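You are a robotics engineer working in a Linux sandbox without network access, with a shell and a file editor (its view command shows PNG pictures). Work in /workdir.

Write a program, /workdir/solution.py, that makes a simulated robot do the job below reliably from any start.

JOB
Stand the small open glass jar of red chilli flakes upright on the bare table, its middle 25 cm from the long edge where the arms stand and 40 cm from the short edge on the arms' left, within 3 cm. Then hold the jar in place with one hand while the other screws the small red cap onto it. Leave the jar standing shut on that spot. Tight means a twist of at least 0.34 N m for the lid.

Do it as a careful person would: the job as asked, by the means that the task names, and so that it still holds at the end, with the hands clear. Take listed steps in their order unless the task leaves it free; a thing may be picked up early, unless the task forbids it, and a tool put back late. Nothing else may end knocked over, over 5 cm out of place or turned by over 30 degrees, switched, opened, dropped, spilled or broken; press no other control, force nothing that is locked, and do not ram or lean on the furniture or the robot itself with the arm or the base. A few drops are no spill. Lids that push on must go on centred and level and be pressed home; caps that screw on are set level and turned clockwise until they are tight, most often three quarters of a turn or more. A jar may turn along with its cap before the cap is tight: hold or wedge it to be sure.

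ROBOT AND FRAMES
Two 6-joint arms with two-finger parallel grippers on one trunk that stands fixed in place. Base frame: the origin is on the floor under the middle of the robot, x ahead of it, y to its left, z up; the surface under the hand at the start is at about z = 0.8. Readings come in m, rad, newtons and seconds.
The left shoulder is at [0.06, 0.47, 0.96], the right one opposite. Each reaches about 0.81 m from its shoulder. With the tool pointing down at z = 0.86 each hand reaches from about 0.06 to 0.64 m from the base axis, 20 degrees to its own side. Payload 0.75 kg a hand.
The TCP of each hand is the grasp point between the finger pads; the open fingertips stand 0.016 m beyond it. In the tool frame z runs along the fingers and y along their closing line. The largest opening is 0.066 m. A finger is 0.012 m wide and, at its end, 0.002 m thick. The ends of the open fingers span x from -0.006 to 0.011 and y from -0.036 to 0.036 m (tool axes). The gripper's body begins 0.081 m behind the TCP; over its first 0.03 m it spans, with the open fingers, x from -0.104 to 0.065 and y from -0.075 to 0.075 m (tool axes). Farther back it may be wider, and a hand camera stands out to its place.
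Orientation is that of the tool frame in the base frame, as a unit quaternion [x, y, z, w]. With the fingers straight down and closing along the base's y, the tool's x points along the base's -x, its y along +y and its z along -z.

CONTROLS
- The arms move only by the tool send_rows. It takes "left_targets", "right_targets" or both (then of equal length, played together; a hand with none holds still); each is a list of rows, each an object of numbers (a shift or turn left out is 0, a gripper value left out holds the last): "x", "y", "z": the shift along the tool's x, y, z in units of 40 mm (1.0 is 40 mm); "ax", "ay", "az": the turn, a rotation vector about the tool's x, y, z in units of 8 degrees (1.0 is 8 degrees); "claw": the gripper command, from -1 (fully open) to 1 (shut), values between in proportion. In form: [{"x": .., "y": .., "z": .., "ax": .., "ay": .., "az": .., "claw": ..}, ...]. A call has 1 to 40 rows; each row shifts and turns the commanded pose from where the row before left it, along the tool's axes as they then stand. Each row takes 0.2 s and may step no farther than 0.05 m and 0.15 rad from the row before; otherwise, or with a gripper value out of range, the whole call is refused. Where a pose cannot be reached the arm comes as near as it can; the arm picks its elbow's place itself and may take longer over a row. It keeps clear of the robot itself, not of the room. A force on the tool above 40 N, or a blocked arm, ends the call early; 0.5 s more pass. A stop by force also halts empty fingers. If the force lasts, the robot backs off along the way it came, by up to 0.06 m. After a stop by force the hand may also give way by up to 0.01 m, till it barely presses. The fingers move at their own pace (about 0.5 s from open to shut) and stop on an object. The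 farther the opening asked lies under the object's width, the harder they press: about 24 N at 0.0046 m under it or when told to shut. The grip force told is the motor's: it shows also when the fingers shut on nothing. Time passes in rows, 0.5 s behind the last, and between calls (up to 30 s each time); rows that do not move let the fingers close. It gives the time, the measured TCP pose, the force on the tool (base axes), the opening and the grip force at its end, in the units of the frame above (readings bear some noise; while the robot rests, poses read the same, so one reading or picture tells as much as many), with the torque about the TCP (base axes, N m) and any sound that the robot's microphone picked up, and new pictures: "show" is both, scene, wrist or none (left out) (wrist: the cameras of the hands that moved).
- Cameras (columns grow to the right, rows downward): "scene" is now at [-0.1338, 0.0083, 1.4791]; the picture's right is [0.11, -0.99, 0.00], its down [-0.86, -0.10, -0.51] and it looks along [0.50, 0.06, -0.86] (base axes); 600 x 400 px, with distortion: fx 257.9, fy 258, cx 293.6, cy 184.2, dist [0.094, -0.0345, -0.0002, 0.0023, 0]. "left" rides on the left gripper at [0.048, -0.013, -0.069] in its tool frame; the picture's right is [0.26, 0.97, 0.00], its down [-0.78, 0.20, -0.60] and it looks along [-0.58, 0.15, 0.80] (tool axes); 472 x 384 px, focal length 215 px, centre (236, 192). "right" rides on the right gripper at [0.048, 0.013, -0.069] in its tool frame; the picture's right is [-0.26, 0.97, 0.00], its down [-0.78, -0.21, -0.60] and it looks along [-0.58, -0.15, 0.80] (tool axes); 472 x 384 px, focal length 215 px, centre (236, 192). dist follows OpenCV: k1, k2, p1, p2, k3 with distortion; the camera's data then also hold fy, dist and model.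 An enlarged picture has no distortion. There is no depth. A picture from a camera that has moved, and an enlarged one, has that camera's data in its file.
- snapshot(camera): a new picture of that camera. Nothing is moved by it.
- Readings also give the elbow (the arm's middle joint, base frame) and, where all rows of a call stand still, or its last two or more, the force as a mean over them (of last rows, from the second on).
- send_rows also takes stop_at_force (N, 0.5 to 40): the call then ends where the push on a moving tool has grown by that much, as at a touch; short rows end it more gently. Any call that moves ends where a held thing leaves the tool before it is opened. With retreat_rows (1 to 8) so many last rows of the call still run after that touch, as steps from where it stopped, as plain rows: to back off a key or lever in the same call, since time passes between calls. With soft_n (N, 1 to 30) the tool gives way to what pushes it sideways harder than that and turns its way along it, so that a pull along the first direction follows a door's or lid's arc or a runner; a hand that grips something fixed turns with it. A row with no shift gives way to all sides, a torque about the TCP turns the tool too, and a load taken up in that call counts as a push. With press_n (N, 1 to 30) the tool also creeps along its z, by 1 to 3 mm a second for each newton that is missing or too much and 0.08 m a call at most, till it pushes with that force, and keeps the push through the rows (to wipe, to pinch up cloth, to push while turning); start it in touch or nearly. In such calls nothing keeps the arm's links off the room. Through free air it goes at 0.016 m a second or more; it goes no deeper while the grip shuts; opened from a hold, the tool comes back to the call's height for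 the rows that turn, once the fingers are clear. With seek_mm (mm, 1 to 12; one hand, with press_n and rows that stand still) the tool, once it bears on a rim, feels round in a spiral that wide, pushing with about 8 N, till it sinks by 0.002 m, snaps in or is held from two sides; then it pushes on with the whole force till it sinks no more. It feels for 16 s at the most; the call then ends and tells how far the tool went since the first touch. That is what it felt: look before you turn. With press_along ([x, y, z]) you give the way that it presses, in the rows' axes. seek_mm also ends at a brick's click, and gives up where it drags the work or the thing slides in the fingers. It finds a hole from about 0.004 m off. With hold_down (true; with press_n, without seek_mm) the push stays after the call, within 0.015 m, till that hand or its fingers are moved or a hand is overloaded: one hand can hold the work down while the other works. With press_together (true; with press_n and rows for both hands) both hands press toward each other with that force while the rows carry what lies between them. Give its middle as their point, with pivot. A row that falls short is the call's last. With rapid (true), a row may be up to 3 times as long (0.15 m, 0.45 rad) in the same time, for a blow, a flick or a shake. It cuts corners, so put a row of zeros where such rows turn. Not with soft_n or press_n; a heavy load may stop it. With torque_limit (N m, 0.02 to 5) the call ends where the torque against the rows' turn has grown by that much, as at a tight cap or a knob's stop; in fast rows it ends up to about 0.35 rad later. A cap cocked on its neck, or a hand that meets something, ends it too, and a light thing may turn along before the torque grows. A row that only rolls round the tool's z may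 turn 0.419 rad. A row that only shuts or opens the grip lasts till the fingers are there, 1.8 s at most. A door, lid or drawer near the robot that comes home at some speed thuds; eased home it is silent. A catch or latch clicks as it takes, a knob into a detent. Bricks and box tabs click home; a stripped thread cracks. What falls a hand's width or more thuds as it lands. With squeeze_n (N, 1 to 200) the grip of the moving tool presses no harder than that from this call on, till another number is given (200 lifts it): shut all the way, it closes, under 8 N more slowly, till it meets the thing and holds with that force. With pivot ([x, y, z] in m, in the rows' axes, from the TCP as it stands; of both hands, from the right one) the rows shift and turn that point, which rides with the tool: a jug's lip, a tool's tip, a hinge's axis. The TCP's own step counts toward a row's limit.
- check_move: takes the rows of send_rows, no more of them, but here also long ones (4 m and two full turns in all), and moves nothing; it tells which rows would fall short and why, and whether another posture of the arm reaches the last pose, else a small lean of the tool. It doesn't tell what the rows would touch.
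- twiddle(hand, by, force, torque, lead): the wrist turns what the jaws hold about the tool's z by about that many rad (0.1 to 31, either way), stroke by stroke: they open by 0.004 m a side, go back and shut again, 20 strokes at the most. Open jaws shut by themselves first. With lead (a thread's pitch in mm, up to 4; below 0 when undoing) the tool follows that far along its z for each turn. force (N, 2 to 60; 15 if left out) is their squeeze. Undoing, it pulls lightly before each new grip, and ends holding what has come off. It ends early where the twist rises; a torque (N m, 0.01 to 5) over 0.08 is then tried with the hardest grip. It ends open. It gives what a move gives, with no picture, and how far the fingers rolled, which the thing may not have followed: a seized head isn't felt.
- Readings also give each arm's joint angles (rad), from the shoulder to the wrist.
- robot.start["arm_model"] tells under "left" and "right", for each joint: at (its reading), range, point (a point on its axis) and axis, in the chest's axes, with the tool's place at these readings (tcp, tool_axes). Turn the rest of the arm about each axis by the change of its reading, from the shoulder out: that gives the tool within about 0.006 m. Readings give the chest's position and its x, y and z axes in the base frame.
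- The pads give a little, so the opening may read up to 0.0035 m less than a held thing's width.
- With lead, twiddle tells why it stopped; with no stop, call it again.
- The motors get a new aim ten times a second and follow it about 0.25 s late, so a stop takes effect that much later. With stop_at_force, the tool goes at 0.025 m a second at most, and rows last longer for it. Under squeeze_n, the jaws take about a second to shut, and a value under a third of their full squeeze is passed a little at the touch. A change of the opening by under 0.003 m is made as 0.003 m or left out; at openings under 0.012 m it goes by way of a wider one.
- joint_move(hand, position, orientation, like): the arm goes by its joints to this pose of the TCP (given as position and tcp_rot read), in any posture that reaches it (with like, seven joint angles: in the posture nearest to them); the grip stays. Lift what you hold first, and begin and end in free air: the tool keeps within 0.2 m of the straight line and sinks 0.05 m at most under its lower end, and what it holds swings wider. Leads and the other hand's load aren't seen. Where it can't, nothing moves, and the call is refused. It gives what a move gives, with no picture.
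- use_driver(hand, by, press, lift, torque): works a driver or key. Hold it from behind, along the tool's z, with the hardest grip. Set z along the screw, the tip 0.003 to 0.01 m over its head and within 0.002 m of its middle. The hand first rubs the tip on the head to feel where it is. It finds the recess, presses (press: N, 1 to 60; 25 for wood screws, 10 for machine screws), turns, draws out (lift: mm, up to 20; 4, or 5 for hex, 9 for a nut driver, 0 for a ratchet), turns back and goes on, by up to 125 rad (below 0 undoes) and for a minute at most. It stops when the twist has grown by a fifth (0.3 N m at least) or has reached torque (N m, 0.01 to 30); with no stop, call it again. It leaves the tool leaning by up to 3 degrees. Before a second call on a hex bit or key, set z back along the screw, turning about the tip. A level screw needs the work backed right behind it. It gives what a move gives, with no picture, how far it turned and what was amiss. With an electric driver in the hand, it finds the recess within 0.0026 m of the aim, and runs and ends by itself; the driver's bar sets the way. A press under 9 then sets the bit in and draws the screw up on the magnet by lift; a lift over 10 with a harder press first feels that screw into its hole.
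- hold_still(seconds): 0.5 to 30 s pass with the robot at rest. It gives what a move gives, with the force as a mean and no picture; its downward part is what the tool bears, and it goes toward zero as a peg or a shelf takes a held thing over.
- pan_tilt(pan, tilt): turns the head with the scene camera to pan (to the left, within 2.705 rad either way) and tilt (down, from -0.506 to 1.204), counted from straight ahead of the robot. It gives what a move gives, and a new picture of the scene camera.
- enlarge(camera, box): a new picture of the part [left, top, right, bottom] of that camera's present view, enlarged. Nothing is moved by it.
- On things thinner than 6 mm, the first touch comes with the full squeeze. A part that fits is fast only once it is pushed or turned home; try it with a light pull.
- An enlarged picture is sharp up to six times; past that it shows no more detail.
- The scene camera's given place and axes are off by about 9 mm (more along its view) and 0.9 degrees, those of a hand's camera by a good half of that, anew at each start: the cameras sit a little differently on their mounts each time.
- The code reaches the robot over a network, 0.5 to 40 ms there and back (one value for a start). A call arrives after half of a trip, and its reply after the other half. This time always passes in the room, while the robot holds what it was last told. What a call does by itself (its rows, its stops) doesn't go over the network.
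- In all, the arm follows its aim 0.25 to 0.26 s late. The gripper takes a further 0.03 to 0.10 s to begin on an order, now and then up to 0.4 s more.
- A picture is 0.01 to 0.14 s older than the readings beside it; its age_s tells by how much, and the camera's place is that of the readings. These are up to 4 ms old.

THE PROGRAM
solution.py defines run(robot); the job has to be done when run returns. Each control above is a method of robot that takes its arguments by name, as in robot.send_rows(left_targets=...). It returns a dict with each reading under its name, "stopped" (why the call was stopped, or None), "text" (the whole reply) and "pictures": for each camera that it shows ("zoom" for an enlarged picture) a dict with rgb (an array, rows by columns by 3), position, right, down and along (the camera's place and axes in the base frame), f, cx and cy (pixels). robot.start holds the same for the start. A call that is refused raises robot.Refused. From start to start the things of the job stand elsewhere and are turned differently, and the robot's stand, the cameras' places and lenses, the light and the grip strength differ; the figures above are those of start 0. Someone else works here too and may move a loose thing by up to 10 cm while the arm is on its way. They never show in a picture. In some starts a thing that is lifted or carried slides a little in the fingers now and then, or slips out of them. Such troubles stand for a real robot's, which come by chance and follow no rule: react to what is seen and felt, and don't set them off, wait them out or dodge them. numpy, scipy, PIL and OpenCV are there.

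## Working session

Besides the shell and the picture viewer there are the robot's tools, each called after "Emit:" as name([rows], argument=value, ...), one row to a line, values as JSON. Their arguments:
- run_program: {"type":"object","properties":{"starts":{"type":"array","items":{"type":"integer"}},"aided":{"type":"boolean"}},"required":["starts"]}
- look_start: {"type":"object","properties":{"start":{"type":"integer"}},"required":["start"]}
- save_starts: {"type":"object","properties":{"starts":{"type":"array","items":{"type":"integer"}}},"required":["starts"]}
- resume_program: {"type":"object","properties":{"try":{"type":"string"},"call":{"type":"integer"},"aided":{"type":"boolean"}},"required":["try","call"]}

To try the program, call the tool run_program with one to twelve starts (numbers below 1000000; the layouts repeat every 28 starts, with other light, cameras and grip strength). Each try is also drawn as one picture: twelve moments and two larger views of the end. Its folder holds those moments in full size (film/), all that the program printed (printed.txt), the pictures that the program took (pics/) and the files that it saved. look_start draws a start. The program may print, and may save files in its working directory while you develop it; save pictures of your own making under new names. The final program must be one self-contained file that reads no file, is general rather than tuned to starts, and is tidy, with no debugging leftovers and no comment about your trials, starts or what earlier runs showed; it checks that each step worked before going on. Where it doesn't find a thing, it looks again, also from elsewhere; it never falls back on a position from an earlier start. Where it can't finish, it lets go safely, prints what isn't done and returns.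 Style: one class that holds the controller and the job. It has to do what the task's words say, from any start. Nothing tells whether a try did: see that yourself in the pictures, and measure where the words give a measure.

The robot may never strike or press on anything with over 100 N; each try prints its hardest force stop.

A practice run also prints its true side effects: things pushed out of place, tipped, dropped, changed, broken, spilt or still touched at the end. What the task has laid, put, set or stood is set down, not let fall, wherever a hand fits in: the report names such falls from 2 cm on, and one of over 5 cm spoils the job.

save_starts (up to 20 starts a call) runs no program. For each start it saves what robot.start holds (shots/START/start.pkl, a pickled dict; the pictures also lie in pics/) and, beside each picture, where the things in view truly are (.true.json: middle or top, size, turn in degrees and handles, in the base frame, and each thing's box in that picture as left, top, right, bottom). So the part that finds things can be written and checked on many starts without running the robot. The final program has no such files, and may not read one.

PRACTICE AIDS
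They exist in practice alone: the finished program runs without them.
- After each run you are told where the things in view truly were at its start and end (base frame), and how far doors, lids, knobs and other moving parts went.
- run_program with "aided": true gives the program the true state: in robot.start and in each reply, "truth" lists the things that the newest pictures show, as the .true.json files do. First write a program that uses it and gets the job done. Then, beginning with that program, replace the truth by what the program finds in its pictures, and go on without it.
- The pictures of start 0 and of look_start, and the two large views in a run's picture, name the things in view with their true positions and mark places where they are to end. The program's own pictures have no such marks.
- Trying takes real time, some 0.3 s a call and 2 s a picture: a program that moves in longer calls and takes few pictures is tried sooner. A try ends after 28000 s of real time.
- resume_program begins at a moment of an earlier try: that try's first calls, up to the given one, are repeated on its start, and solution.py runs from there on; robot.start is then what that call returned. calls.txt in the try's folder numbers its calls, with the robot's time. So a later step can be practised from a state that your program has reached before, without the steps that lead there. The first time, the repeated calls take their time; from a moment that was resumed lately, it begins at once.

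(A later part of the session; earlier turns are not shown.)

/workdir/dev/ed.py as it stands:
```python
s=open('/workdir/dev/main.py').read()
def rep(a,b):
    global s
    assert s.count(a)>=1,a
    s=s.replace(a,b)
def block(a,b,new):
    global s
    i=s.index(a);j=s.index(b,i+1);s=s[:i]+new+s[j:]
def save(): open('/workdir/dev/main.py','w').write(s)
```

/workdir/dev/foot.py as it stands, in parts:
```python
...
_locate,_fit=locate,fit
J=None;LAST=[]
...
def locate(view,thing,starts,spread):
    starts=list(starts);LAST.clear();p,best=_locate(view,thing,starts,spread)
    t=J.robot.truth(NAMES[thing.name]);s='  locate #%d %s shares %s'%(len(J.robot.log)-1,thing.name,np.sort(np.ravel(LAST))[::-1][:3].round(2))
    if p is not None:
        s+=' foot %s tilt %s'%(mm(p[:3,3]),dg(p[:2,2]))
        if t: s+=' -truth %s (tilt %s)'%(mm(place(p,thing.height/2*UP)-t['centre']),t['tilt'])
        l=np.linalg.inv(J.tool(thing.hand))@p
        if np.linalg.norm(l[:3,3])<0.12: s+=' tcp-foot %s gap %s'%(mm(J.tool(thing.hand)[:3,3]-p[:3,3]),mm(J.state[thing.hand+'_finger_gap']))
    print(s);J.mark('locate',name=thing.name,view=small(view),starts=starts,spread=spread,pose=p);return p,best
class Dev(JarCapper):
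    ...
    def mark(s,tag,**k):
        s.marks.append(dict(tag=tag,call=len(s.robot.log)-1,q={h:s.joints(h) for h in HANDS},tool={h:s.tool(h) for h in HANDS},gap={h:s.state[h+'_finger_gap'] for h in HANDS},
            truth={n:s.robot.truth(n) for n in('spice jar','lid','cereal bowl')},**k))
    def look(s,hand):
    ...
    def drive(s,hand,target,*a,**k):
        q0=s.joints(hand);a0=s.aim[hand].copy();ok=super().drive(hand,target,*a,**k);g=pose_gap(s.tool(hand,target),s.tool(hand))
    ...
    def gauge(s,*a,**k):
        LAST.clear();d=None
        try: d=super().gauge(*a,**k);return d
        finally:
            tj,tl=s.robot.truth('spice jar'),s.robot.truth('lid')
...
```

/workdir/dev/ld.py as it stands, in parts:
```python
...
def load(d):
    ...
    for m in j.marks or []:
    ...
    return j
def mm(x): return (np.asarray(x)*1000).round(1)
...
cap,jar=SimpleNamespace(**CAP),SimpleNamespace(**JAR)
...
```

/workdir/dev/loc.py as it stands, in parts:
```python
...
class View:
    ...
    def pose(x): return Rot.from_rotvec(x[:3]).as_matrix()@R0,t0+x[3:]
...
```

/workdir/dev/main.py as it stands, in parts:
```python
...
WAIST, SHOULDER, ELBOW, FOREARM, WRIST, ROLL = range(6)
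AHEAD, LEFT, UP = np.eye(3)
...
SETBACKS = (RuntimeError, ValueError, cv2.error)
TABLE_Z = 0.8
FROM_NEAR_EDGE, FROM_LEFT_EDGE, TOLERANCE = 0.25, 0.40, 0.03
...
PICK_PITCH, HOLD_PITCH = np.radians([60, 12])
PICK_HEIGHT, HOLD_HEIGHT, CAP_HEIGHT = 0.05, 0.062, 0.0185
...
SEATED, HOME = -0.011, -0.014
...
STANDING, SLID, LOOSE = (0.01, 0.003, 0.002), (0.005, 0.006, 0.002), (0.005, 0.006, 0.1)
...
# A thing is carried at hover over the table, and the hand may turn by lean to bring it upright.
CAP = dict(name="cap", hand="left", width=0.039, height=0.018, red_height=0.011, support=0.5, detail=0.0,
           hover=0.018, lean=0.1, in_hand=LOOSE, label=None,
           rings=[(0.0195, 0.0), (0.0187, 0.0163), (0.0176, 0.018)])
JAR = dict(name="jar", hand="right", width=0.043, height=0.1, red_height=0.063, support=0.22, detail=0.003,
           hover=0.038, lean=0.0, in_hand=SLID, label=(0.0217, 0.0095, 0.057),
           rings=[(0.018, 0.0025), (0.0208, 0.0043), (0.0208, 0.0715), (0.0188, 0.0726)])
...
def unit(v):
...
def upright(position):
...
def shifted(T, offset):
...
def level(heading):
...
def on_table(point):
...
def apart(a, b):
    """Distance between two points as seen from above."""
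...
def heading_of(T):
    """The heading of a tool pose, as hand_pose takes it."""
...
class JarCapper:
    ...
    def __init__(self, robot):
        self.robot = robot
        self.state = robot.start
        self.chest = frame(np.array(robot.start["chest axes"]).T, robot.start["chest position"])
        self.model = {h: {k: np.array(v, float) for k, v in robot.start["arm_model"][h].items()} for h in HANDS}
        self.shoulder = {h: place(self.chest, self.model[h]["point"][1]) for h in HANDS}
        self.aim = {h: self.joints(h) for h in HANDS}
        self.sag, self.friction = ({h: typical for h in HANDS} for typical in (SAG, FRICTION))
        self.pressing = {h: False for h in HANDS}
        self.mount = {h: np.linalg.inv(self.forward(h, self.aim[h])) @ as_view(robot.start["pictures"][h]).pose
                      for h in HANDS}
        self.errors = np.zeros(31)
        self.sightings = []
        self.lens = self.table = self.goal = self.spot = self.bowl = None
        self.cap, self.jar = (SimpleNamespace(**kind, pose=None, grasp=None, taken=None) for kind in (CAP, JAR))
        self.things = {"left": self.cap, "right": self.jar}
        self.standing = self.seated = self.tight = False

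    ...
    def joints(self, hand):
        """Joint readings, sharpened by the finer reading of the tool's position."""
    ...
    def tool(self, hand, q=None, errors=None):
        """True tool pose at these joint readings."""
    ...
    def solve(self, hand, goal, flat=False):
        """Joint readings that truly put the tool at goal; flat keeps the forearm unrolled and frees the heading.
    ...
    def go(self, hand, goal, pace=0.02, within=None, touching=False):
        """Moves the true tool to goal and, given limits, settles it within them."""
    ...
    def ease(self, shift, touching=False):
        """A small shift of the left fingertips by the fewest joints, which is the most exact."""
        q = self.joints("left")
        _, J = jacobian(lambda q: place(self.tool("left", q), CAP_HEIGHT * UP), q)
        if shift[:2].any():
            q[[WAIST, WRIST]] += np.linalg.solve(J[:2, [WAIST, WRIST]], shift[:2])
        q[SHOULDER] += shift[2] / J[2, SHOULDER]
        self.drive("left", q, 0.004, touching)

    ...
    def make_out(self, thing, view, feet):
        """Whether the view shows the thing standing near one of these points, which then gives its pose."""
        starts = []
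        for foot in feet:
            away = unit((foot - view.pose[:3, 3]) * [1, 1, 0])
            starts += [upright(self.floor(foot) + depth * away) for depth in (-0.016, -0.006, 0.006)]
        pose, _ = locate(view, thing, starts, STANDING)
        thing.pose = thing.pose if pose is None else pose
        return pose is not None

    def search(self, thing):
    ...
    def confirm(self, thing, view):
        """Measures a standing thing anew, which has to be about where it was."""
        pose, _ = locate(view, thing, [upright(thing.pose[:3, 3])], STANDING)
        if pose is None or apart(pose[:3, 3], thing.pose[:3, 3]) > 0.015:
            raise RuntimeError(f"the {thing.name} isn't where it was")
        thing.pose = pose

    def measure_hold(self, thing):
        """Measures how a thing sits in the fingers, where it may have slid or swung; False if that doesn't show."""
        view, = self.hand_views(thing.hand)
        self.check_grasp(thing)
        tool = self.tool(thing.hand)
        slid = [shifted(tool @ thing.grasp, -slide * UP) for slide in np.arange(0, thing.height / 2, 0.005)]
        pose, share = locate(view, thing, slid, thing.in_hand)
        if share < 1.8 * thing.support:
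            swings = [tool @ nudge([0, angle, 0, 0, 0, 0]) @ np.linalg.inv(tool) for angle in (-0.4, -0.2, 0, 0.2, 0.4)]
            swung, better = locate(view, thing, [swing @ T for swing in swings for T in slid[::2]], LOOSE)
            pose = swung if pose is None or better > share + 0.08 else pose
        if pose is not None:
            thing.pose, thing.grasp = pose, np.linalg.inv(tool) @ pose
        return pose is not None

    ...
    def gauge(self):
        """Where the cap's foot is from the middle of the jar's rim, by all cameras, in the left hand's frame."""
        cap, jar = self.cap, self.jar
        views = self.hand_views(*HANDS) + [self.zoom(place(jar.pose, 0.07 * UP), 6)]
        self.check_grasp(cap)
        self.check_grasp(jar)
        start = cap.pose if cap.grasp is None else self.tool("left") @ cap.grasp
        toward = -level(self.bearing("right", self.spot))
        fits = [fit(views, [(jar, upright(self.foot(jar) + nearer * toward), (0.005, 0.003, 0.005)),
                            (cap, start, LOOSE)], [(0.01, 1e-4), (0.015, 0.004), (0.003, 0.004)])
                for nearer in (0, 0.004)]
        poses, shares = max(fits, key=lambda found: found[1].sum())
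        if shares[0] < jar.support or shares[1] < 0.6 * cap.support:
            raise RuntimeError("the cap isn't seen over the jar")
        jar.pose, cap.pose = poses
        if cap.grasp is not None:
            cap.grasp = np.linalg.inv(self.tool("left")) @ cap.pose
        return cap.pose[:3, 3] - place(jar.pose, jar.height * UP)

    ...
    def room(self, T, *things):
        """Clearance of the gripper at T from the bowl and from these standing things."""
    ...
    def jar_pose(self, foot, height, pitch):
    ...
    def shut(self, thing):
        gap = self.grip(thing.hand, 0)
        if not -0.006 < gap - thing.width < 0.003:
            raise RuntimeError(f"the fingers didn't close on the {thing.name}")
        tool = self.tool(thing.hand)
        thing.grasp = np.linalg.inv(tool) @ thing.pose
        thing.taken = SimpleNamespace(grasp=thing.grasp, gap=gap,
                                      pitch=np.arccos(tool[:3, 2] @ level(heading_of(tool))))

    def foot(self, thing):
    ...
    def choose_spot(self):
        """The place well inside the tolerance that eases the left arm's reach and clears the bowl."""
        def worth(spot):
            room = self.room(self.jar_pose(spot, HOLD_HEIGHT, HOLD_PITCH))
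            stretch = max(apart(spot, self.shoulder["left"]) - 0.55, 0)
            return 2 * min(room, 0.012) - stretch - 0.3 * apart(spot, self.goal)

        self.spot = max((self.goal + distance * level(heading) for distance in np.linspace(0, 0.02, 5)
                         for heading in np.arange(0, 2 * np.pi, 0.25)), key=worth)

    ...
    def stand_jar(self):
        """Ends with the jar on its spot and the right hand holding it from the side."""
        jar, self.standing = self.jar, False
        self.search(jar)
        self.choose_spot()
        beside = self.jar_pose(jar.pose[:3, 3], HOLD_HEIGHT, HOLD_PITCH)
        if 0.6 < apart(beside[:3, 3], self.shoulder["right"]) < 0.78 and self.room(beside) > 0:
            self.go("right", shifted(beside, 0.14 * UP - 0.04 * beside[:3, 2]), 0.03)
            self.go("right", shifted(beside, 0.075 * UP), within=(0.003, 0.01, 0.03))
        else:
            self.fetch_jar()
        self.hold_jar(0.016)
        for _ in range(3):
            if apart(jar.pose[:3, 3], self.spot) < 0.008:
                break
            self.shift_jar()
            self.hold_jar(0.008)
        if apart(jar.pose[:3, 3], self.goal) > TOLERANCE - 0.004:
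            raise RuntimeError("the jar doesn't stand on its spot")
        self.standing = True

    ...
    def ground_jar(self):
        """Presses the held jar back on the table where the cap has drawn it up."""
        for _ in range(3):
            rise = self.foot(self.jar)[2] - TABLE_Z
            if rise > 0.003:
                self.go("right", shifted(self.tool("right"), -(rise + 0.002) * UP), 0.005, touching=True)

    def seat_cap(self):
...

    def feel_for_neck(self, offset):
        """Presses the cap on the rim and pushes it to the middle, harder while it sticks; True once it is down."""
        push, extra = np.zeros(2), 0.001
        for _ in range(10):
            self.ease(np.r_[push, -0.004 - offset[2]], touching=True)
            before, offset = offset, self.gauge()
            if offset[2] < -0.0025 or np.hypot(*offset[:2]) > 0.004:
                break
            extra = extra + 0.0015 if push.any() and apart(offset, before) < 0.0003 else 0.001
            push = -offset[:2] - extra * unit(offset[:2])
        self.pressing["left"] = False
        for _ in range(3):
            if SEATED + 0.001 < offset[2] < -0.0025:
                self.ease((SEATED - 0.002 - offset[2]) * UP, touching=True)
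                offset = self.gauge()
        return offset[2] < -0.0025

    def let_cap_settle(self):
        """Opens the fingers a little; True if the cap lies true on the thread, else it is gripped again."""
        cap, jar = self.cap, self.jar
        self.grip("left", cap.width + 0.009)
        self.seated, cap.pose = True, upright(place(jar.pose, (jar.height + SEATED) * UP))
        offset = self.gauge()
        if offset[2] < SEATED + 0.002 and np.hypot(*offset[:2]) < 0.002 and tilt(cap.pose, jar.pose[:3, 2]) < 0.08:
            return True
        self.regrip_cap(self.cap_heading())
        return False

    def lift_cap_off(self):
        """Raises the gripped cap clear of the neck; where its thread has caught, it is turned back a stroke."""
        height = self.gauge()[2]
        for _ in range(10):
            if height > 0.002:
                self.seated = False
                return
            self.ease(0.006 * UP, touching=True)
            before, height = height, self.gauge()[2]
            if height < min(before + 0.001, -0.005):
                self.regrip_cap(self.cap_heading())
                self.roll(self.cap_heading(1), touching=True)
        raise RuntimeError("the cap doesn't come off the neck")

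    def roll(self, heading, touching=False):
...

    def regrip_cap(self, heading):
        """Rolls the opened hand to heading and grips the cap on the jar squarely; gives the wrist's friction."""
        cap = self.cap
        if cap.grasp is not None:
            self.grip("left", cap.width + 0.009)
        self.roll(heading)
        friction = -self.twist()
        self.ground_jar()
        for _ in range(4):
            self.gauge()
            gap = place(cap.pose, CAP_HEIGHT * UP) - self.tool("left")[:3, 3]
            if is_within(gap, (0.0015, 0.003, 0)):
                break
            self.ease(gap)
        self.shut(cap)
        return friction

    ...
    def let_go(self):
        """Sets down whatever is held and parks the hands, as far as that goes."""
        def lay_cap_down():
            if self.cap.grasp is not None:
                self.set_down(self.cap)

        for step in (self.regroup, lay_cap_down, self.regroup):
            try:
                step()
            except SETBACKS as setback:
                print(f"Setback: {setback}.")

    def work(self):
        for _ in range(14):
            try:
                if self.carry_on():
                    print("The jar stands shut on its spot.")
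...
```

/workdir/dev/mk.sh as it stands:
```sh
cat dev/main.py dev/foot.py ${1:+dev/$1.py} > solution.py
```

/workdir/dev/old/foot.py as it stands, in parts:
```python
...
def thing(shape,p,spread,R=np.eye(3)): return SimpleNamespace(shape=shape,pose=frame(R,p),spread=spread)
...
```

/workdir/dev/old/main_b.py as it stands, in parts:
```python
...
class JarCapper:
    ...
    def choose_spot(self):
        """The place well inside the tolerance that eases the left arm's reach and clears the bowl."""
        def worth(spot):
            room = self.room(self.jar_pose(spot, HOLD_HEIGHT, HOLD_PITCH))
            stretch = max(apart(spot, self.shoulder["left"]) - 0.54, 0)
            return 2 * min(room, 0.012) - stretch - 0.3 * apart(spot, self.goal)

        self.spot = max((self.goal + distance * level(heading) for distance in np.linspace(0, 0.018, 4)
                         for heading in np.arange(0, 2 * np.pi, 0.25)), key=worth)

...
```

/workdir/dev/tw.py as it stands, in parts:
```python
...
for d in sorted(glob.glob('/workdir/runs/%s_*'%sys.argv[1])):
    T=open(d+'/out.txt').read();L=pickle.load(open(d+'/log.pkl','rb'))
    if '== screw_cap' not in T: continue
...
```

```bash
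cd /workdir/dev; nproc; cat > t.py <<'E'
from ld import *
from multiprocessing import Pool
cv2.setNumThreads(1)
def one(d):
    j=load(d);out=[]
    th=SimpleNamespace(**{**JAR,'support':0.0})
    ms=[m for m in j.marks if m['tag']=='locate' and m['name']=='jar' and len(m['starts'])==1 and m['truth']['spice jar'] and m['truth']['spice jar']['tilt']<3]
    for m in ms[:9]:
        v=m['view'];t=np.array(m['truth']['spice jar']['centre'])-[0,0,0.05]
        p,s=locate(v,th,m['starts'],STANDING)
        if p is None: continue
        bad=[]
        for r in(0.02,0.035,0.06):
            for a in range(4):
                st=shifted(p,r*level(a*1.57+m['call']))
                q,s2=locate(v,th,[st],STANDING)
                if q is not None and apart(q[:3,3],st[:3,3])<0.015 and apart(q[:3,3],p[:3,3])>0.006: bad.append((round(s2,2),r,round(1e3*apart(q[:3,3],p[:3,3]))))
        out.append((d[-11:],m['call'],round(s,2),round(1e3*apart(p[:3,3],t),1),max(bad,default=(0,0,0))))
    return out
with Pool(4) as P: R=sum(P.map(one,sorted(glob.glob('/workdir/runs/02[57]_*'))),[])
print(len(R));print('true lowest',*sorted(R,key=lambda r:r[2])[:14],sep='\n');print('false highest',*sorted(R,key=lambda r:-r[4][0])[:14],sep='\n')
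print(np.percentile([r[4][0] for r in R],[50,75,90,97]))
E
time python3 t.py
```

```text
2
216
true lowest
('027_start41', 93, np.float64(0.19), np.float64(5.7), (np.float64(0.12), 0.035, 33))
('027_start41', 57, np.float64(0.21), np.float64(1.6), (np.float64(0.13), 0.02, 22))
('025_start34', 62, np.float64(0.22), np.float64(3.9), (np.float64(0.14), 0.02, 9))
('027_start41', 74, np.float64(0.22), np.float64(1.0), (np.float64(0.14), 0.06, 58))
('025_start29', 81, np.float64(0.25), np.float64(5.1), (np.float64(0.17), 0.02, 19))
('025_start34', 79, np.float64(0.25), np.float64(2.6), (np.float64(0.22), 0.06, 73))
('025_start54', 55, np.float64(0.26), np.float64(2.7), (np.float64(0.16), 0.02, 19))
('027_start29', 57, np.float64(0.26), np.float64(3.8), (np.float64(0.17), 0.02, 17))
('025_start30', 53, np.float64(0.27), np.float64(7.1), (np.float64(0.15), 0.02, 18))
('025_start31', 58, np.float64(0.27), np.float64(2.5), (np.float64(0.14), 0.02, 16))
('025_start38', 55, np.float64(0.27), np.float64(4.1), (np.float64(0.17), 0.02, 14))
('025_start87', 50, np.float64(0.27), np.float64(4.9), (np.float64(0.1), 0.02, 15))
('027_start39', 53, np.float64(0.27), np.float64(5.1), (np.float64(0.12), 0.035, 43))
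('025_start87', 52, np.float64(0.28), np.float64(4.3), (np.float64(0.1), 0.02, 16))
false highest
('027_start39', 75, np.float64(0.53), np.float64(8.8), (np.float64(0.45), 0.035, 22))
('025_start28', 78, np.float64(0.54), np.float64(4.6), (np.float64(0.41), 0.02, 8))
('025_start87', 94, np.float64(0.56), np.float64(5.9), (np.float64(0.41), 0.02, 10))
('027_start37', 92, np.float64(0.55), np.float64(6.2), (np.float64(0.4), 0.02, 10))
('025_start28', 100, np.float64(0.5), np.float64(5.4), (np.float64(0.39), 0.02, 11))
('025_start54', 73, np.float64(0.49), np.float64(3.0), (np.float64(0.38), 0.02, 11))
('027_start36', 92, np.float64(0.54), np.float64(2.2), (np.float64(0.36), 0.02, 11))
('025_start30', 89, np.float64(0.49), np.float64(6.6), (np.float64(0.35), 0.02, 11))
('025_start87', 73, np.float64(0.49), np.float64(4.8), (np.float64(0.35), 0.02, 10))
('027_start29', 94, np.float64(0.52), np.float64(6.3), (np.float64(0.35), 0.02, 9))
('025_start32', 75, np.float64(0.55), np.float64(4.9), (np.float64(0.34), 0.02, 10))
('027_start32', 73, np.float64(0.53), np.float64(6.1), (np.float64(0.34), 0.02, 11))
('027_start43', 72, np.float64(0.38), np.float64(6.3), (np.float64(0.32), 0.035, 24))
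('025_start30', 71, np.float64(0.46), np.float64(6.2), (np.float64(0.3), 0.02, 11))
[0.15   0.19   0.27   0.3555]
real	1m37.226s
user	3m6.360s
sys	0m5.107s
```

```bash
cd /workdir/dev; cat > t.py <<'E'
from ld import *
E=[]
for d in sorted(glob.glob('/workdir/runs/02[3457]_*')):
    j=load(d);L=pickle.load(open(d+'/log.pkl','rb'));first={};last={}
    for n,k,o in L:
        for x in o.get('truth') or []: first.setdefault(x['name'],x);last[x['name']]=x
    if j.spot is None or 'lid' not in first: continue
    g=np.array(first['lid']['centre'])[:2]+[0.11,0.06];e=np.array(last['spice jar']['centre'])[:2]
    b=first.get('cereal bowl')
    if b: j.bowl=on_table(b['centre'])
    r0,r1=[j.room(j.jar_pose(p,HOLD_HEIGHT,HOLD_PITCH)) for p in(j.goal,j.spot)]
    E.append(np.r_[mm(j.goal[:2]-g),mm(j.spot[:2]-j.goal[:2]),mm(e-j.spot[:2])])
    print(d.split('runs/')[1].replace('start',''),'goal',mm(g),'err',mm(j.goal[:2]-g).round(),'shift',mm(j.spot[:2]-j.goal[:2]).round(),'room %.0f>%.0f'%(1e3*r0,1e3*r1),'jar-spot',mm(e-j.spot[:2]).round(),'final %.0f'%(1e3*apart(e,g)),'seen-true',mm(j.jar.pose[:2,3]-e).round())
E=np.array(E);print(E.mean(0),E.std(0))
E
python3 t.py
```

```text
023_16 goal [460.  80.] err [1. 5.] shift [ 1. 10.] room 5>7 jar-spot [ 3. -1.] final 15 seen-true [-1.  3.]
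023_17 goal [460.  80.] err [-0.  8.] shift [-2.  4.] room 15>16 jar-spot [ 6. -6.] final 8 seen-true [-3.  5.]
023_18 goal [460.  80.] err [-1. -3.] shift [-6.  8.] room 19>22 jar-spot [15. -1.] final 9 seen-true [-6. -2.]
023_19 goal [460.  80.] err [ 3. -5.] shift [-9. 12.] room 13>20 jar-spot [3. 1.] final 8 seen-true [-0. -1.]
023_27 goal [460.  80.] err [ 4. -0.] shift [ 1. 20.] room 4>7 jar-spot [ 1. -1.] final 20 seen-true [-1.  2.]
023_3 goal [510.  80.] err [3. 1.] shift [-16.  12.] room 13>15 jar-spot [-2. -2.] final 19 seen-true [-2.  4.]
023_5 goal [460. 130.] err [2. 3.] shift [0. 0.] room 25>25 jar-spot [-2. -6.] final 3 seen-true [1. 6.]
023_6 goal [510. 130.] err [-3. -0.] shift [-9. 12.] room 95>105 jar-spot [14. -6.] final 6 seen-true [-5.  0.]
024_10 goal [510. 130.] err [2. 2.] shift [-9. 12.] room 80>90 jar-spot [-2.  0.] final 17 seen-true [-1.  3.]
024_11 goal [460. 130.] err [-1. -6.] shift [0. 0.] room 19>19 jar-spot [1. 4.] final 2 seen-true [-5. -4.]
024_12 goal [460.  80.] err [ 4. -4.] shift [-9. 12.] room 97>107 jar-spot [-4.  1.] final 13 seen-true [-0.  0.]
024_13 goal [460.  80.] err [4. 1.] shift [-6.  8.] room 34>40 jar-spot [-2.  0.] final 10 seen-true [1. 2.]
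024_14 goal [460. 130.] err [-3. -6.] shift [0. 0.] room 114>114 jar-spot [1. 5.] final 2 seen-true [-4. -5.]
024_20 goal [460. 130.] err [ 8. -5.] shift [0. 0.] room 47>47 jar-spot [-2.  4.] final 6 seen-true [ 3. -2.]
024_23 goal [460.  80.] err [1. 2.] shift [-6.  8.] room 84>91 jar-spot [1. 1.] final 11 seen-true [-3.  1.]
024_24 goal [460.  80.] err [ 2. -7.] shift [-9. 12.] room 28>38 jar-spot [1. 7.] final 13 seen-true [-1. -4.]
024_25 goal [460. 130.] err [  6. -11.] shift [0. 0.] room 79>79 jar-spot [-10.  15.] final 6 seen-true [ 4. -8.]
024_26 goal [510. 130.] err [-2. -2.] shift [-9. 12.] room 129>139 jar-spot [ 6. -2.] final 9 seen-true [-4.  0.]
024_8 goal [460.  80.] err [ 1. -1.] shift [-6.  8.] room 13>16 jar-spot [ 4. -1.] final 6 seen-true [-2.  1.]
024_9 goal [460.  80.] err [-1. -0.] shift [-6.  8.] room 59>66 jar-spot [ 2. -2.] final 7 seen-true [-3. -1.]
025_28 goal [460. 130.] err [ 5. -6.] shift [0. 0.] room 28>28 jar-spot [-3.  2.] final 4 seen-true [ 1. -3.]
025_29 goal [460. 130.] err [-0. -7.] shift [0. 0.] room 19>19 jar-spot [4. 6.] final 4 seen-true [-4. -4.]
025_30 goal [460. 130.] err [10. -5.] shift [0. 0.] room 50>50 jar-spot [-7.  0.] final 6 seen-true [ 8. -2.]
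025_31 goal [510.  80.] err [-0.  4.] shift [-16.  12.] room 13>16 jar-spot [ 5. -3.] final 17 seen-true [-2.  4.]
025_32 goal [510. 130.] err [4. 7.] shift [-9. 12.] room 107>117 jar-spot [ 3. -6.] final 12 seen-true [-1.  4.]
025_33 goal [460. 130.] err [4. 3.] shift [0. 0.] room 25>25 jar-spot [-2. -6.] final 4 seen-true [2. 6.]
025_34 goal [510. 130.] err [-1.  0.] shift [-12.   9.] room 95>104 jar-spot [ 0. -0.] final 16 seen-true [-5.  1.]
025_35 goal [510. 130.] err [-5.  1.] shift [-8.  6.] room 19>19 jar-spot [12.  2.] final 9 seen-true [-10.  -6.]
025_38 goal [510. 130.] err [ 1. -1.] shift [-12.   9.] room 78>87 jar-spot [-7. -9.] final 18 seen-true [-2.  2.]
025_54 goal [510. 130.] err [-2. -2.] shift [-9. 12.] room 129>139 jar-spot [-12. -13.] final 23 seen-true [-3. -0.]
025_59 goal [510.  80.] err [1. 5.] shift [-16.  12.] room 13>16 jar-spot [ 7. -7.] final 13 seen-true [-2.  5.]
025_87 goal [510.  80.] err [2. 3.] shift [-16.  12.] room 13>16 jar-spot [ 5. -4.] final 14 seen-true [-1.  4.]
027_29 goal [460. 130.] err [ 1. -5.] shift [0. 0.] room 20>20 jar-spot [2. 6.] final 3 seen-true [-4. -4.]
027_32 goal [510. 130.] err [5. 7.] shift [-9. 12.] room 107>118 jar-spot [ 2. -3.] final 16 seen-true [-0.  5.]
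027_33 goal [460. 130.] err [4. 5.] shift [0. 0.] room 25>25 jar-spot [ 3. -9.] final 8 seen-true [3. 7.]
027_36 goal [460.  80.] err [ 3. -2.] shift [-6. 14.] room 13>16 jar-spot [4. 1.] final 13 seen-true [-2.  1.]
027_37 goal [460.  80.] err [ 1. -0.] shift [-6.  8.] room 59>66 jar-spot [4. 4.] final 12 seen-true [-3. -0.]
027_38 goal [510. 130.] err [1. 0.] shift [-12.   9.] room 79>88 jar-spot [-4.  1.] final 18 seen-true [-1.  2.]
027_39 goal [460. 130.] err [-3. -7.] shift [0. 0.] room 19>19 jar-spot [4. 6.] final 1 seen-true [-5. -5.]
027_40 goal [460.  80.] err [ 3. -4.] shift [-6. 14.] room 97>108 jar-spot [-1.  3.] final 14 seen-true [-0. -0.]
027_41 goal [460.  80.] err [ 3. -1.] shift [-6.  8.] room 32>39 jar-spot [1. 1.] final 8 seen-true [0. 1.]
027_42 goal [460. 130.] err [-2. -5.] shift [0. 0.] room 115>115 jar-spot [34. 30.] final 41 seen-true [ 9. 45.]
027_43 goal [460. 130.] err [8. 5.] shift [ 6. 19.] room 4>7 jar-spot [-6.  0.] final 25 seen-true [5. 1.]
027_54 goal [510. 130.] err [-3.  1.] shift [-8.  6.] room 132>137 jar-spot [-1.  0.] final 14 seen-true [-6.  0.]
[ 1.5591 -0.7795 -5.7     7.4432  2.0068  0.3227] [3.2059 4.4212 5.541  5.5564 7.2687 6.7147]
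```

```bash
cd /workdir; cat > dev/t.py <<'E'
exec(open('/workdir/dev/ed.py').read())
rep('''red_height=0.011, support=0.5,''','''red_height=0.011, support=0.4,''')
rep('''red_height=0.063, support=0.22,''','''red_height=0.063, support=0.17,''')
rep('''        pose, _ = locate(view, thing, starts, STANDING)
        thing.pose = thing.pose if pose is None else pose
        return pose is not None
''','''        pose, share = locate(view, thing, starts, STANDING)
        found = share > 1.4 * thing.support
        if found:
            thing.pose = pose
        return found
''')
rep('''        pose, _ = locate(view, thing, [upright(thing.pose[:3, 3])], STANDING)
        if pose is None or apart(pose[:3, 3], thing.pose[:3, 3]) > 0.015:
''','''        foot = thing.pose[:3, 3]
        pose, share = locate(view, thing, [upright(foot)], STANDING)
        nearby, better = locate(view, thing, [upright(foot + 0.025 * level(way)) for way in range(6)], STANDING)
        pose = nearby if better > share + 0.08 else pose
        if pose is None or apart(pose[:3, 3], foot) > 0.015:
''')
rep('''if share < 1.8 * thing.support:''','''if share < 2.3 * thing.support:''')
rep('''        if shares[0] < jar.support or shares[1] < 0.6 * cap.support:''','''        if shares.min() < 0.25:''')
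block('''        if shift[:2].any():''','''        self.drive("left", q, 0.004, touching)''','''        q[[WAIST, SHOULDER, WRIST]] += np.linalg.solve(J[:, [WAIST, SHOULDER, WRIST]], shift)
''')
rep('''        thing.taken = SimpleNamespace(grasp=thing.grasp, gap=gap,
''','''        thing.taken = SimpleNamespace(grasp=thing.grasp, gap=gap, height=tool[2, 3],
''')
rep('''            rise = self.foot(self.jar)[2] - TABLE_Z
            if rise > 0.003:
                self.go("right", shifted(self.tool("right"), -(rise + 0.002) * UP), 0.005, touching=True)
''','''            tool = self.tool("right")
            if tool[2, 3] > self.jar.taken.height + 0.002:
                self.go("right", shifted(tool, (self.jar.taken.height - 0.002 - tool[2, 3]) * UP), 0.005, touching=True)
''')
block('    def feel_for_neck(self','    def let_cap_settle','''    def feel_for_neck(self, offset):
        """Presses the cap down and pushes it past the middle, ever farther while it sticks; True once it is seated."""
        push, extra = np.zeros(2), 0.0
        for _ in range(14):
            depth = SEATED - 0.002 if offset[2] < -0.003 else -0.004
            self.ease(np.r_[push, depth - offset[2]], touching=True)
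            before, offset = offset, self.gauge()
            if offset[2] < SEATED or np.hypot(*offset[:2]) > 0.0035:
                break
            if offset[2] < min(before[2] - 0.001, -0.003):
                push, extra, self.pressing["left"] = np.zeros(2), 0.0, False
            else:
                extra = min(extra + (0.0012 if apart(offset, before) < 0.0003 else 0.0004), 0.005)
                push = -offset[:2] - (0.0006 + extra) * unit(offset[:2])
        return offset[2] < SEATED + 0.0007

''')
block('    def lift_cap_off(self','    def regrip_cap','''    def lift_cap_off(self):
        """Draws the gripped cap clear of the neck, harder each time, but not so hard that the jar comes along."""
        for pull in np.linspace(0.008, 0.018, 6):
            self.ease(pull * UP, touching=True)
            self.seated = self.gauge()[2] < 0.002
            if not self.seated:
                return
        self.wedged = True
        raise RuntimeError("the cap is wedged on the neck")

''')
rep('''        self.roll(heading)
''','''        q = self.joints("left")
        q[ROLL] += heading - heading_of(self.tool("left"))
        self.drive("left", q)
''')
rep('self.standing = self.seated = self.tight = False','self.standing = self.seated = self.wedged = self.tight = False')
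rep('''            except SETBACKS as setback:
                print(f"Setback: {setback}.")
        self.let_go()
        steps = {"standing the jar on its spot": self.standing, "setting the cap on": self.seated,
''','''            except SETBACKS as setback:
                print(f"Setback: {setback}.")
                if self.wedged:
                    break
        self.let_go()
        steps = {"standing the jar on its spot": self.standing, "setting the cap on": self.seated and not self.wedged,
''')
rep('''2 * min(room, 0.012) - stretch''','''2 * min(room, 0.004) - stretch''')
rep('''np.linspace(0, 0.02, 5)''','''np.linspace(0, 0.018, 4)''')
rep('''            if apart(jar.pose[:3, 3], self.spot) < 0.008:''','''            if apart(jar.pose[:3, 3], self.spot) < 0.008 and apart(jar.pose[:3, 3], self.goal) < TOLERANCE - 0.008:''')
save()
E
python3 dev/t.py; sh dev/mk.sh; awk 'length>120' dev/main.py; python3 - <<'E'
s=open('/workdir/dev/foot.py').read()
s=s.replace("""    starts=list(starts);LAST.clear();p,best=_locate(view,thing,starts,spread)
""","""    starts=list(starts);LAST.clear();p,best=_locate(view,thing,starts,spread)
    if len(starts)==6 and spread is STANDING:
        print('      nearby %.2f'%best,'' if p is None else mm(apart(p[:3,3],thing.pose[:3,3])));return p,best
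""")
open('/workdir/dev/foot.py','w').write(s)
E
sh dev/mk.sh; grep -n "def ease" -A 8 dev/main.py; grep -n "def regrip_cap" -A 20 dev/main.py
```

```text
571:    def ease(self, shift, touching=False):
572-        """A small shift of the left fingertips by the fewest joints, which is the most exact."""
573-        q = self.joints("left")
574-        _, J = jacobian(lambda q: place(self.tool("left", q), CAP_HEIGHT * UP), q)
575-        q[[WAIST, SHOULDER, WRIST]] += np.linalg.solve(J[:, [WAIST, SHOULDER, WRIST]], shift)
576-        self.drive("left", q, 0.004, touching)
577-
578-    def grip(self, hand, gap):
579-        """Opens or shuts the fingers to gap; an arm that presses goes slack first, so that it doesn't jump."""
1062:    def regrip_cap(self, heading):
1063-        """Rolls the opened hand to heading and grips the cap on the jar squarely; gives the wrist's friction."""
1064-        cap = self.cap
1065-        if cap.grasp is not None:
1066-            self.grip("left", cap.width + 0.009)
1067-        q = self.joints("left")
1068-        q[ROLL] += heading - heading_of(self.tool("left"))
1069-        self.drive("left", q)
1070-        friction = -self.twist()
1071-        self.ground_jar()
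1072-        for _ in range(4):
1073-            self.gauge()
1074-            gap = place(cap.pose, CAP_HEIGHT * UP) - self.tool("left")[:3, 3]
1075-            if is_within(gap, (0.0015, 0.003, 0)):
1076-                break
1077-            self.ease(gap)
1078-        self.shut(cap)
1079-        return friction
1080-
1081-    def twist(self):
1082-        """The left wrist's torque against a clockwise turn."""
```

```bash
cd /workdir; grep -h -m1 "cap shares" runs/027_*/out.txt | cut -c1-80
```

```text
  locate #33 cap shares [0.2  0.2  0.07]
  locate #33 cap shares [0.17 0.16 0.06]
  locate #33 cap shares [0.18 0.17 0.03]
  locate #33 cap shares [0.19 0.19 0.06]
  locate #33 cap shares [0.18 0.18 0.04]
  locate #33 cap shares [0.11 0.11 0.01]
  locate #32 cap shares [0.24 0.24 0.14]
  locate #33 cap shares [0.16 0.09 0.07]
  locate #33 cap shares [0.19 0.19 0.14]
  locate #33 cap shares [0.19 0.19 0.04]
  locate #33 cap shares [0.21 0.21 0.09]
  locate #33 cap shares [0.1  0.07 0.07]
```

Emit:
run_program(starts=[42,41,43,44,45,46,47,48,49,50,51,52], aided=true)

```text
start 42: the program ran to its end; ended at 244 s after 194 calls; force stops 0; side effects: none; picture: runs/032_start42/film.png
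truly, at the start (base frame, m): spice jar middle [0.39, -0.29, 0.858], turned -90.0 degrees; plank table top [0.77, -0.39, 0.8], turned -90.0 degrees; cereal bowl middle [0.39, -0.29, 0.834], turned -90.0 degrees; lid middle [0.35, 0.07, 0.809], turned -90.0 degrees; onion piece middle [0.63, -0.286, 0.82], turned -145.0 degrees; onion piece middle [0.646, -0.308, 0.822], turned -90.0 degrees; onion piece middle [0.64, -0.281, 0.82], turned 49.0 degrees; onion piece middle [0.665, -0.337, 0.83], turned -87.0 degrees; onion piece middle [0.66, -0.342, 0.822], turned -90.0 degrees; onion piece middle [0.663, -0.381, 0.822], turned -90.0 degrees; onion piece middle [0.646, -0.263, 0.819], turned -131.0 degrees; onion piece middle [0.667, -0.378, 0.822], turned -90.0 degrees; onion piece middle [0.671, -0.325, 0.829], turned -89.0 degrees; onion piece middle [0.673, -0.375, 0.822], turned -90.0 degrees; onion piece middle [0.66, -0.277, 0.82], turned -90.0 degrees; onion piece middle [0.678, -0.373, 0.822], turned -90.0 degrees
truly, at the end (base frame, m): spice jar middle [0.464, 0.133, 0.85], turned -67.0 degrees; plank table top [0.77, -0.39, 0.8], turned -90.0 degrees; cereal bowl middle [0.39, -0.29, 0.834], turned -90.0 degrees; kitchen scale tare button middle [0.524, 0.34, 0.819], slid to -0.0 (shut 0.0, open 0.002); lid middle [0.464, 0.133, 0.895], turned 0.0 degrees; kitchen scale middle [0.61, 0.395, 0.809], turned -90.0 degrees
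truly, parts that move: kitchen scale tare button slides from 0 (shut) to 2 (open) mm: -0 at the start, -0 to -0 on the way, -0 at the end
The jar stands shut on its spot.

start 41: the program ran to its end; ended at 236 s after 186 calls; force stops 0; side effects: none; picture: runs/032_start41/film.png
truly, at the start (base frame, m): spice jar middle [0.39, -0.239, 0.858], turned -90.0 degrees; lid middle [0.35, 0.02, 0.809], turned -90.0 degrees; cereal bowl middle [0.39, -0.239, 0.834], turned -90.0 degrees; onion piece middle [0.64, -0.332, 0.82], turned 49.0 degrees; onion piece middle [0.646, -0.358, 0.822], turned -90.0 degrees; onion piece middle [0.658, -0.309, 0.82], turned 47.0 degrees; onion piece middle [0.659, -0.327, 0.82], turned -90.0 degrees; kitchen scale middle [0.61, 0.345, 0.809], turned -90.0 degrees; onion piece middle [0.681, -0.306, 0.82], turned -149.0 degrees
truly, at the end (base frame, m): spice jar middle [0.454, 0.092, 0.85], turned -77.0 degrees; plank table top [0.77, -0.44, 0.8], turned -90.0 degrees; cereal bowl middle [0.39, -0.239, 0.834], turned -90.0 degrees; kitchen scale tare button middle [0.524, 0.29, 0.819], slid to -0.0 (shut 0.0, open 0.002); lid middle [0.454, 0.092, 0.895], turned -3.0 degrees
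truly, parts that move: kitchen scale tare button slides from 0 (shut) to 2 (open) mm: -0 at the start, -0 to -0 on the way, -0 at the end
The jar stands shut on its spot.

start 43: the program ran to its end; ended at 258 s after 204 calls; force stops 0; side effects: none; picture: runs/032_start43/film.png
truly, at the start (base frame, m): spice jar middle [0.39, -0.061, 0.858], turned -90.0 degrees; plank table top [0.77, -0.39, 0.8], turned -90.0 degrees; lid middle [0.35, 0.07, 0.809], turned -90.0 degrees; cereal bowl middle [0.39, -0.061, 0.834], turned -90.0 degrees
truly, at the end (base frame, m): spice jar middle [0.459, 0.138, 0.85], turned -83.0 degrees; plank table top [0.77, -0.39, 0.8], turned -90.0 degrees; lid middle [0.459, 0.138, 0.895], turned -72.0 degrees; kitchen scale middle [0.61, 0.395, 0.809], turned -90.0 degrees
truly, parts that move: kitchen scale tare button slides from 0 (shut) to 2 (open) mm: -0 at the start, -0 to -0 on the way, -0 at the end
The jar stands shut on its spot.

start 44: the program ran to its end; ended at 335 s after 261 calls; force stops 0; side effects: none; picture: runs/032_start44/film.png
truly, at the start (base frame, m): spice jar middle [0.39, -0.126, 0.858], turned -90.0 degrees; plank table top [0.77, -0.44, 0.8], turned -90.0 degrees; cereal bowl middle [0.39, -0.126, 0.834], turned -90.0 degrees; lid middle [0.35, 0.02, 0.809], turned -90.0 degrees; onion piece middle [0.64, -0.332, 0.82], turned 49.0 degrees; onion piece middle [0.658, -0.309, 0.82], turned 47.0 degrees; onion piece middle [0.646, -0.358, 0.822], turned -90.0 degrees; onion piece middle [0.659, -0.327, 0.82], turned -90.0 degrees; onion piece middle [0.681, -0.306, 0.82], turned -149.0 degrees; onion piece middle [0.686, -0.29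, 0.82], turned -33.0 degrees; kitchen scale tare button middle [0.524, 0.29, 0.819], slid to -0.0 (shut 0.0, open 0.002); onion piece middle [0.706, -0.299, 0.821], turned -90.0 degrees; onion piece middle [0.715, -0.317, 0.83], turned -86.0 degrees; onion piece middle [0.663, -0.431, 0.822], turned -90.0 degrees; onion piece middle [0.69, -0.411, 0.832], turned -91.0 degrees; onion piece middle [0.709, -0.376, 0.836], turned -92.0 degrees
truly, at the end (base frame, m): spice jar middle [0.459, 0.096, 0.85], turned -81.0 degrees; plank table top [0.77, -0.44, 0.8], turned -90.0 degrees; kitchen scale tare button middle [0.524, 0.29, 0.819], slid to -0.0 (shut 0.0, open 0.002); lid middle [0.459, 0.096, 0.895], turned 64.0 degrees
truly, parts that move: kitchen scale tare button slides from 0 (shut) to 2 (open) mm: -0 at the start, -0 to -0 on the way, -0 at the end
Setback: the jar has slid in the fingers. Setback: the jar has slid in the fingers. The jar stands shut on its spot.

start 45: the program ran to its end; ended at 277 s after 218 calls; force stops 0; side effects: none; picture: runs/032_start45/film.png
truly, at the start (base frame, m): spice jar middle [0.336, -0.16, 0.858], turned -90.0 degrees; plank table top [0.77, -0.44, 0.8], turned -90.0 degrees; lid middle [0.35, 0.02, 0.809], turned -90.0 degrees; cereal bowl middle [0.336, -0.16, 0.834], turned -90.0 degrees; kitchen scale tare button middle [0.524, 0.29, 0.819], slid to -0.0 (shut 0.0, open 0.002)
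truly, at the end (base frame, m): spice jar middle [0.459, 0.085, 0.85], turned -83.0 degrees; plank table top [0.77, -0.44, 0.8], turned -90.0 degrees; kitchen scale tare button middle [0.524, 0.29, 0.819], slid to -0.0 (shut 0.0, open 0.002); cereal bowl middle [0.336, -0.16, 0.834], turned -90.0 degrees
truly, parts that move: kitchen scale tare button slides from 0 (shut) to 2 (open) mm: -0 at the start, -0 to -0 on the way, -0 at the end
Setback: the jar has slid in the fingers. The jar stands shut on its spot.

start 46: the program ran to its end; ended at 252 s after 205 calls; force stops 0; side effects: none; picture: runs/032_start46/film.png
truly, at the start (base frame, m): spice jar middle [0.39, -0.2, 0.858], turned -90.0 degrees; cereal bowl middle [0.39, -0.2, 0.834], turned -90.0 degrees; lid middle [0.35, 0.02, 0.809], turned -90.0 degrees; onion piece middle [0.64, -0.332, 0.82], turned 49.0 degrees; onion piece middle [0.658, -0.309, 0.82], turned 47.0 degrees; onion piece middle [0.646, -0.358, 0.822], turned -90.0 degrees; onion piece middle [0.659, -0.327, 0.82], turned -90.0 degrees; kitchen scale tare button middle [0.524, 0.29, 0.819], slid to -0.0 (shut 0.0, open 0.002); onion piece middle [0.681, -0.306, 0.82], turned -149.0 degrees; onion piece middle [0.706, -0.299, 0.821], turned -90.0 degrees; onion piece middle [0.663, -0.431, 0.822], turned -90.0 degrees; onion piece middle [0.715, -0.317, 0.83], turned -86.0 degrees
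truly, at the end (base frame, m): spice jar middle [0.454, 0.086, 0.85], turned -77.0 degrees; plank table top [0.77, -0.44, 0.8], turned -90.0 degrees; cereal bowl middle [0.39, -0.2, 0.834], turned -90.0 degrees; kitchen scale tare button middle [0.524, 0.29, 0.819], slid to -0.0 (shut 0.0, open 0.002)
truly, parts that move: kitchen scale tare button slides from 0 (shut) to 2 (open) mm: -0 at the start, -0 to -0 on the way, -0 at the end
The jar stands shut on its spot.

start 47: the program ran to its end; ended at 237 s after 186 calls; force stops 0; side effects: none; picture: runs/032_start47/film.png
truly, at the start (base frame, m): spice jar middle [0.433, -0.16, 0.858], turned -90.0 degrees; lid middle [0.35, 0.02, 0.809], turned -90.0 degrees; cereal bowl middle [0.433, -0.16, 0.834], turned -90.0 degrees; kitchen scale tare button middle [0.524, 0.29, 0.819], slid to -0.0 (shut 0.0, open 0.002)
truly, at the end (base frame, m): spice jar middle [0.457, 0.086, 0.85], turned -78.0 degrees; plank table top [0.77, -0.44, 0.8], turned -90.0 degrees; kitchen scale tare button middle [0.524, 0.29, 0.819], slid to -0.0 (shut 0.0, open 0.002); cereal bowl middle [0.433, -0.16, 0.834], turned -90.0 degrees
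truly, parts that move: kitchen scale tare button slides from 0 (shut) to 2 (open) mm: -0 at the start, -0 to -0 on the way, -0 at the end
The jar stands shut on its spot.

start 48: the program ran to its end; ended at 259 s after 219 calls; force stops 0; side effects: none; picture: runs/032_start48/film.png
truly, at the start (base frame, m): spice jar middle [0.39, -0.219, 0.858], turned -90.0 degrees; plank table top [0.77, -0.39, 0.8], turned -90.0 degrees; lid middle [0.35, 0.07, 0.809], turned -90.0 degrees; cereal bowl middle [0.39, -0.219, 0.834], turned -90.0 degrees; onion piece middle [0.629, -0.286, 0.82], turned -145.0 degrees; onion piece middle [0.64, -0.282, 0.82], turned 49.0 degrees; onion piece middle [0.646, -0.308, 0.822], turned -90.0 degrees; onion piece middle [0.648, -0.304, 0.822], turned -90.0 degrees; onion piece middle [0.653, -0.301, 0.822], turned -90.0 degrees; onion piece middle [0.658, -0.259, 0.82], turned 47.0 degrees; onion piece middle [0.659, -0.277, 0.82], turned -90.0 degrees; onion piece middle [0.658, -0.297, 0.822], turned -90.0 degrees; onion piece middle [0.663, -0.294, 0.822], turned -90.0 degrees; onion piece middle [0.681, -0.314, 0.83], turned -89.0 degrees; onion piece middle [0.681, -0.256, 0.82], turned -149.0 degrees; onion piece middle [0.663, -0.381, 0.822], turned -90.0 degrees
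truly, at the end (base frame, m): spice jar middle [0.459, 0.125, 0.85], turned -72.0 degrees; plank table top [0.77, -0.39, 0.8], turned -90.0 degrees; cereal bowl middle [0.39, -0.219, 0.834], turned -90.0 degrees; lid middle [0.459, 0.125, 0.895], turned 11.0 degrees; kitchen scale middle [0.61, 0.395, 0.809], turned -90.0 degrees
truly, parts that move: kitchen scale tare button slides from 0 (shut) to 2 (open) mm: -0 at the start, -0 to -0 on the way, -0 at the end
The jar stands shut on its spot.

start 49: the program ran to its end; ended at 248 s after 192 calls; force stops 0; side effects: none; picture: runs/032_start49/film.png
truly, at the start (base frame, m): spice jar middle [0.44, -0.066, 0.858], turned -90.0 degrees; cereal bowl middle [0.44, -0.066, 0.834], turned -90.0 degrees; lid middle [0.4, 0.07, 0.809], turned -90.0 degrees; kitchen scale tare button middle [0.574, 0.34, 0.819], slid to -0.0 (shut 0.0, open 0.002)
truly, at the end (base frame, m): spice jar middle [0.495, 0.14, 0.85], turned -73.0 degrees; kitchen scale tare button middle [0.574, 0.34, 0.819], slid to -0.0 (shut 0.0, open 0.002); lid middle [0.495, 0.14, 0.895], turned -71.0 degrees
truly, parts that move: kitchen scale tare button slides from 0 (shut) to 2 (open) mm: -0 at the start, -0 to -0 on the way, -0 at the end
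The jar stands shut on its spot.

start 50: the program ran to its end; ended at 257 s after 211 calls; force stops 0; side effects: none; picture: runs/032_start50/film.png
truly, at the start (base frame, m): spice jar middle [0.39, -0.277, 0.858], turned -90.0 degrees; plank table top [0.77, -0.39, 0.8], turned -90.0 degrees; lid middle [0.35, 0.07, 0.809], turned -90.0 degrees; cereal bowl middle [0.39, -0.277, 0.834], turned -90.0 degrees; kitchen scale tare button middle [0.524, 0.34, 0.819], slid to -0.0 (shut 0.0, open 0.002)
truly, at the end (base frame, m): spice jar middle [0.455, 0.131, 0.85], turned -61.0 degrees; plank table top [0.77, -0.39, 0.8], turned -90.0 degrees; cereal bowl middle [0.39, -0.277, 0.834], turned -90.0 degrees; kitchen scale tare button middle [0.524, 0.34, 0.819], slid to -0.0 (shut 0.0, open 0.002); lid middle [0.455, 0.131, 0.895], turned 2.0 degrees; kitchen scale middle [0.61, 0.395, 0.809], turned -90.0 degrees
truly, parts that move: kitchen scale tare button slides from 0 (shut) to 2 (open) mm: -0 at the start, -0 to -0 on the way, -0 at the end
The jar stands shut on its spot.

start 51: the program ran to its end; ended at 253 s after 207 calls; force stops 0; side effects: none; picture: runs/032_start51/film.png
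truly, at the start (base frame, m): spice jar middle [0.39, -0.294, 0.858], turned -90.0 degrees; plank table top [0.77, -0.44, 0.8], turned -90.0 degrees; lid middle [0.35, 0.02, 0.809], turned -90.0 degrees; cereal bowl middle [0.39, -0.294, 0.834], turned -90.0 degrees; onion piece middle [0.64, -0.331, 0.82], turned 49.0 degrees; onion piece middle [0.646, -0.358, 0.822], turned -90.0 degrees; onion piece middle [0.658, -0.309, 0.82], turned 47.0 degrees; onion piece middle [0.66, -0.327, 0.82], turned -90.0 degrees; onion piece middle [0.663, -0.344, 0.822], turned -90.0 degrees; onion piece middle [0.674, -0.336, 0.822], turned -90.0 degrees; onion piece middle [0.681, -0.363, 0.83], turned -89.0 degrees; onion piece middle [0.663, -0.431, 0.822], turned -90.0 degrees; onion piece middle [0.681, -0.305, 0.82], turned -149.0 degrees; onion piece middle [0.69, -0.411, 0.832], turned -91.0 degrees
truly, at the end (base frame, m): spice jar middle [0.452, 0.084, 0.85], turned -68.0 degrees; plank table top [0.77, -0.44, 0.8], turned -90.0 degrees; cereal bowl middle [0.39, -0.294, 0.834], turned -90.0 degrees
truly, parts that move: kitchen scale tare button slides from 0 (shut) to 2 (open) mm: -0 at the start, -0 to -0 on the way, -0 at the end
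The jar stands shut on its spot.

start 52: the program ran to its end; ended at 267 s after 212 calls; force stops 0; side effects: none; picture: runs/032_start52/film.png
truly, at the start (base frame, m): spice jar middle [0.455, -0.16, 0.858], turned -90.0 degrees; lid middle [0.35, 0.02, 0.809], turned -90.0 degrees; cereal bowl middle [0.455, -0.16, 0.834], turned -90.0 degrees; kitchen scale tare button middle [0.524, 0.29, 0.819], slid to -0.0 (shut 0.0, open 0.002)
truly, at the end (base frame, m): spice jar middle [0.453, 0.089, 0.85], turned -80.0 degrees; plank table top [0.77, -0.44, 0.8], turned -90.0 degrees; kitchen scale tare button middle [0.524, 0.29, 0.819], slid to -0.0 (shut 0.0, open 0.002); cereal bowl middle [0.455, -0.16, 0.834], turned -90.0 degrees
truly, parts that move: kitchen scale tare button slides from 0 (shut) to 2 (open) mm: -0 at the start, -0 to -0 on the way, -0 at the end
Setback: the jar has slid in the fingers. The jar stands shut on its spot.
```

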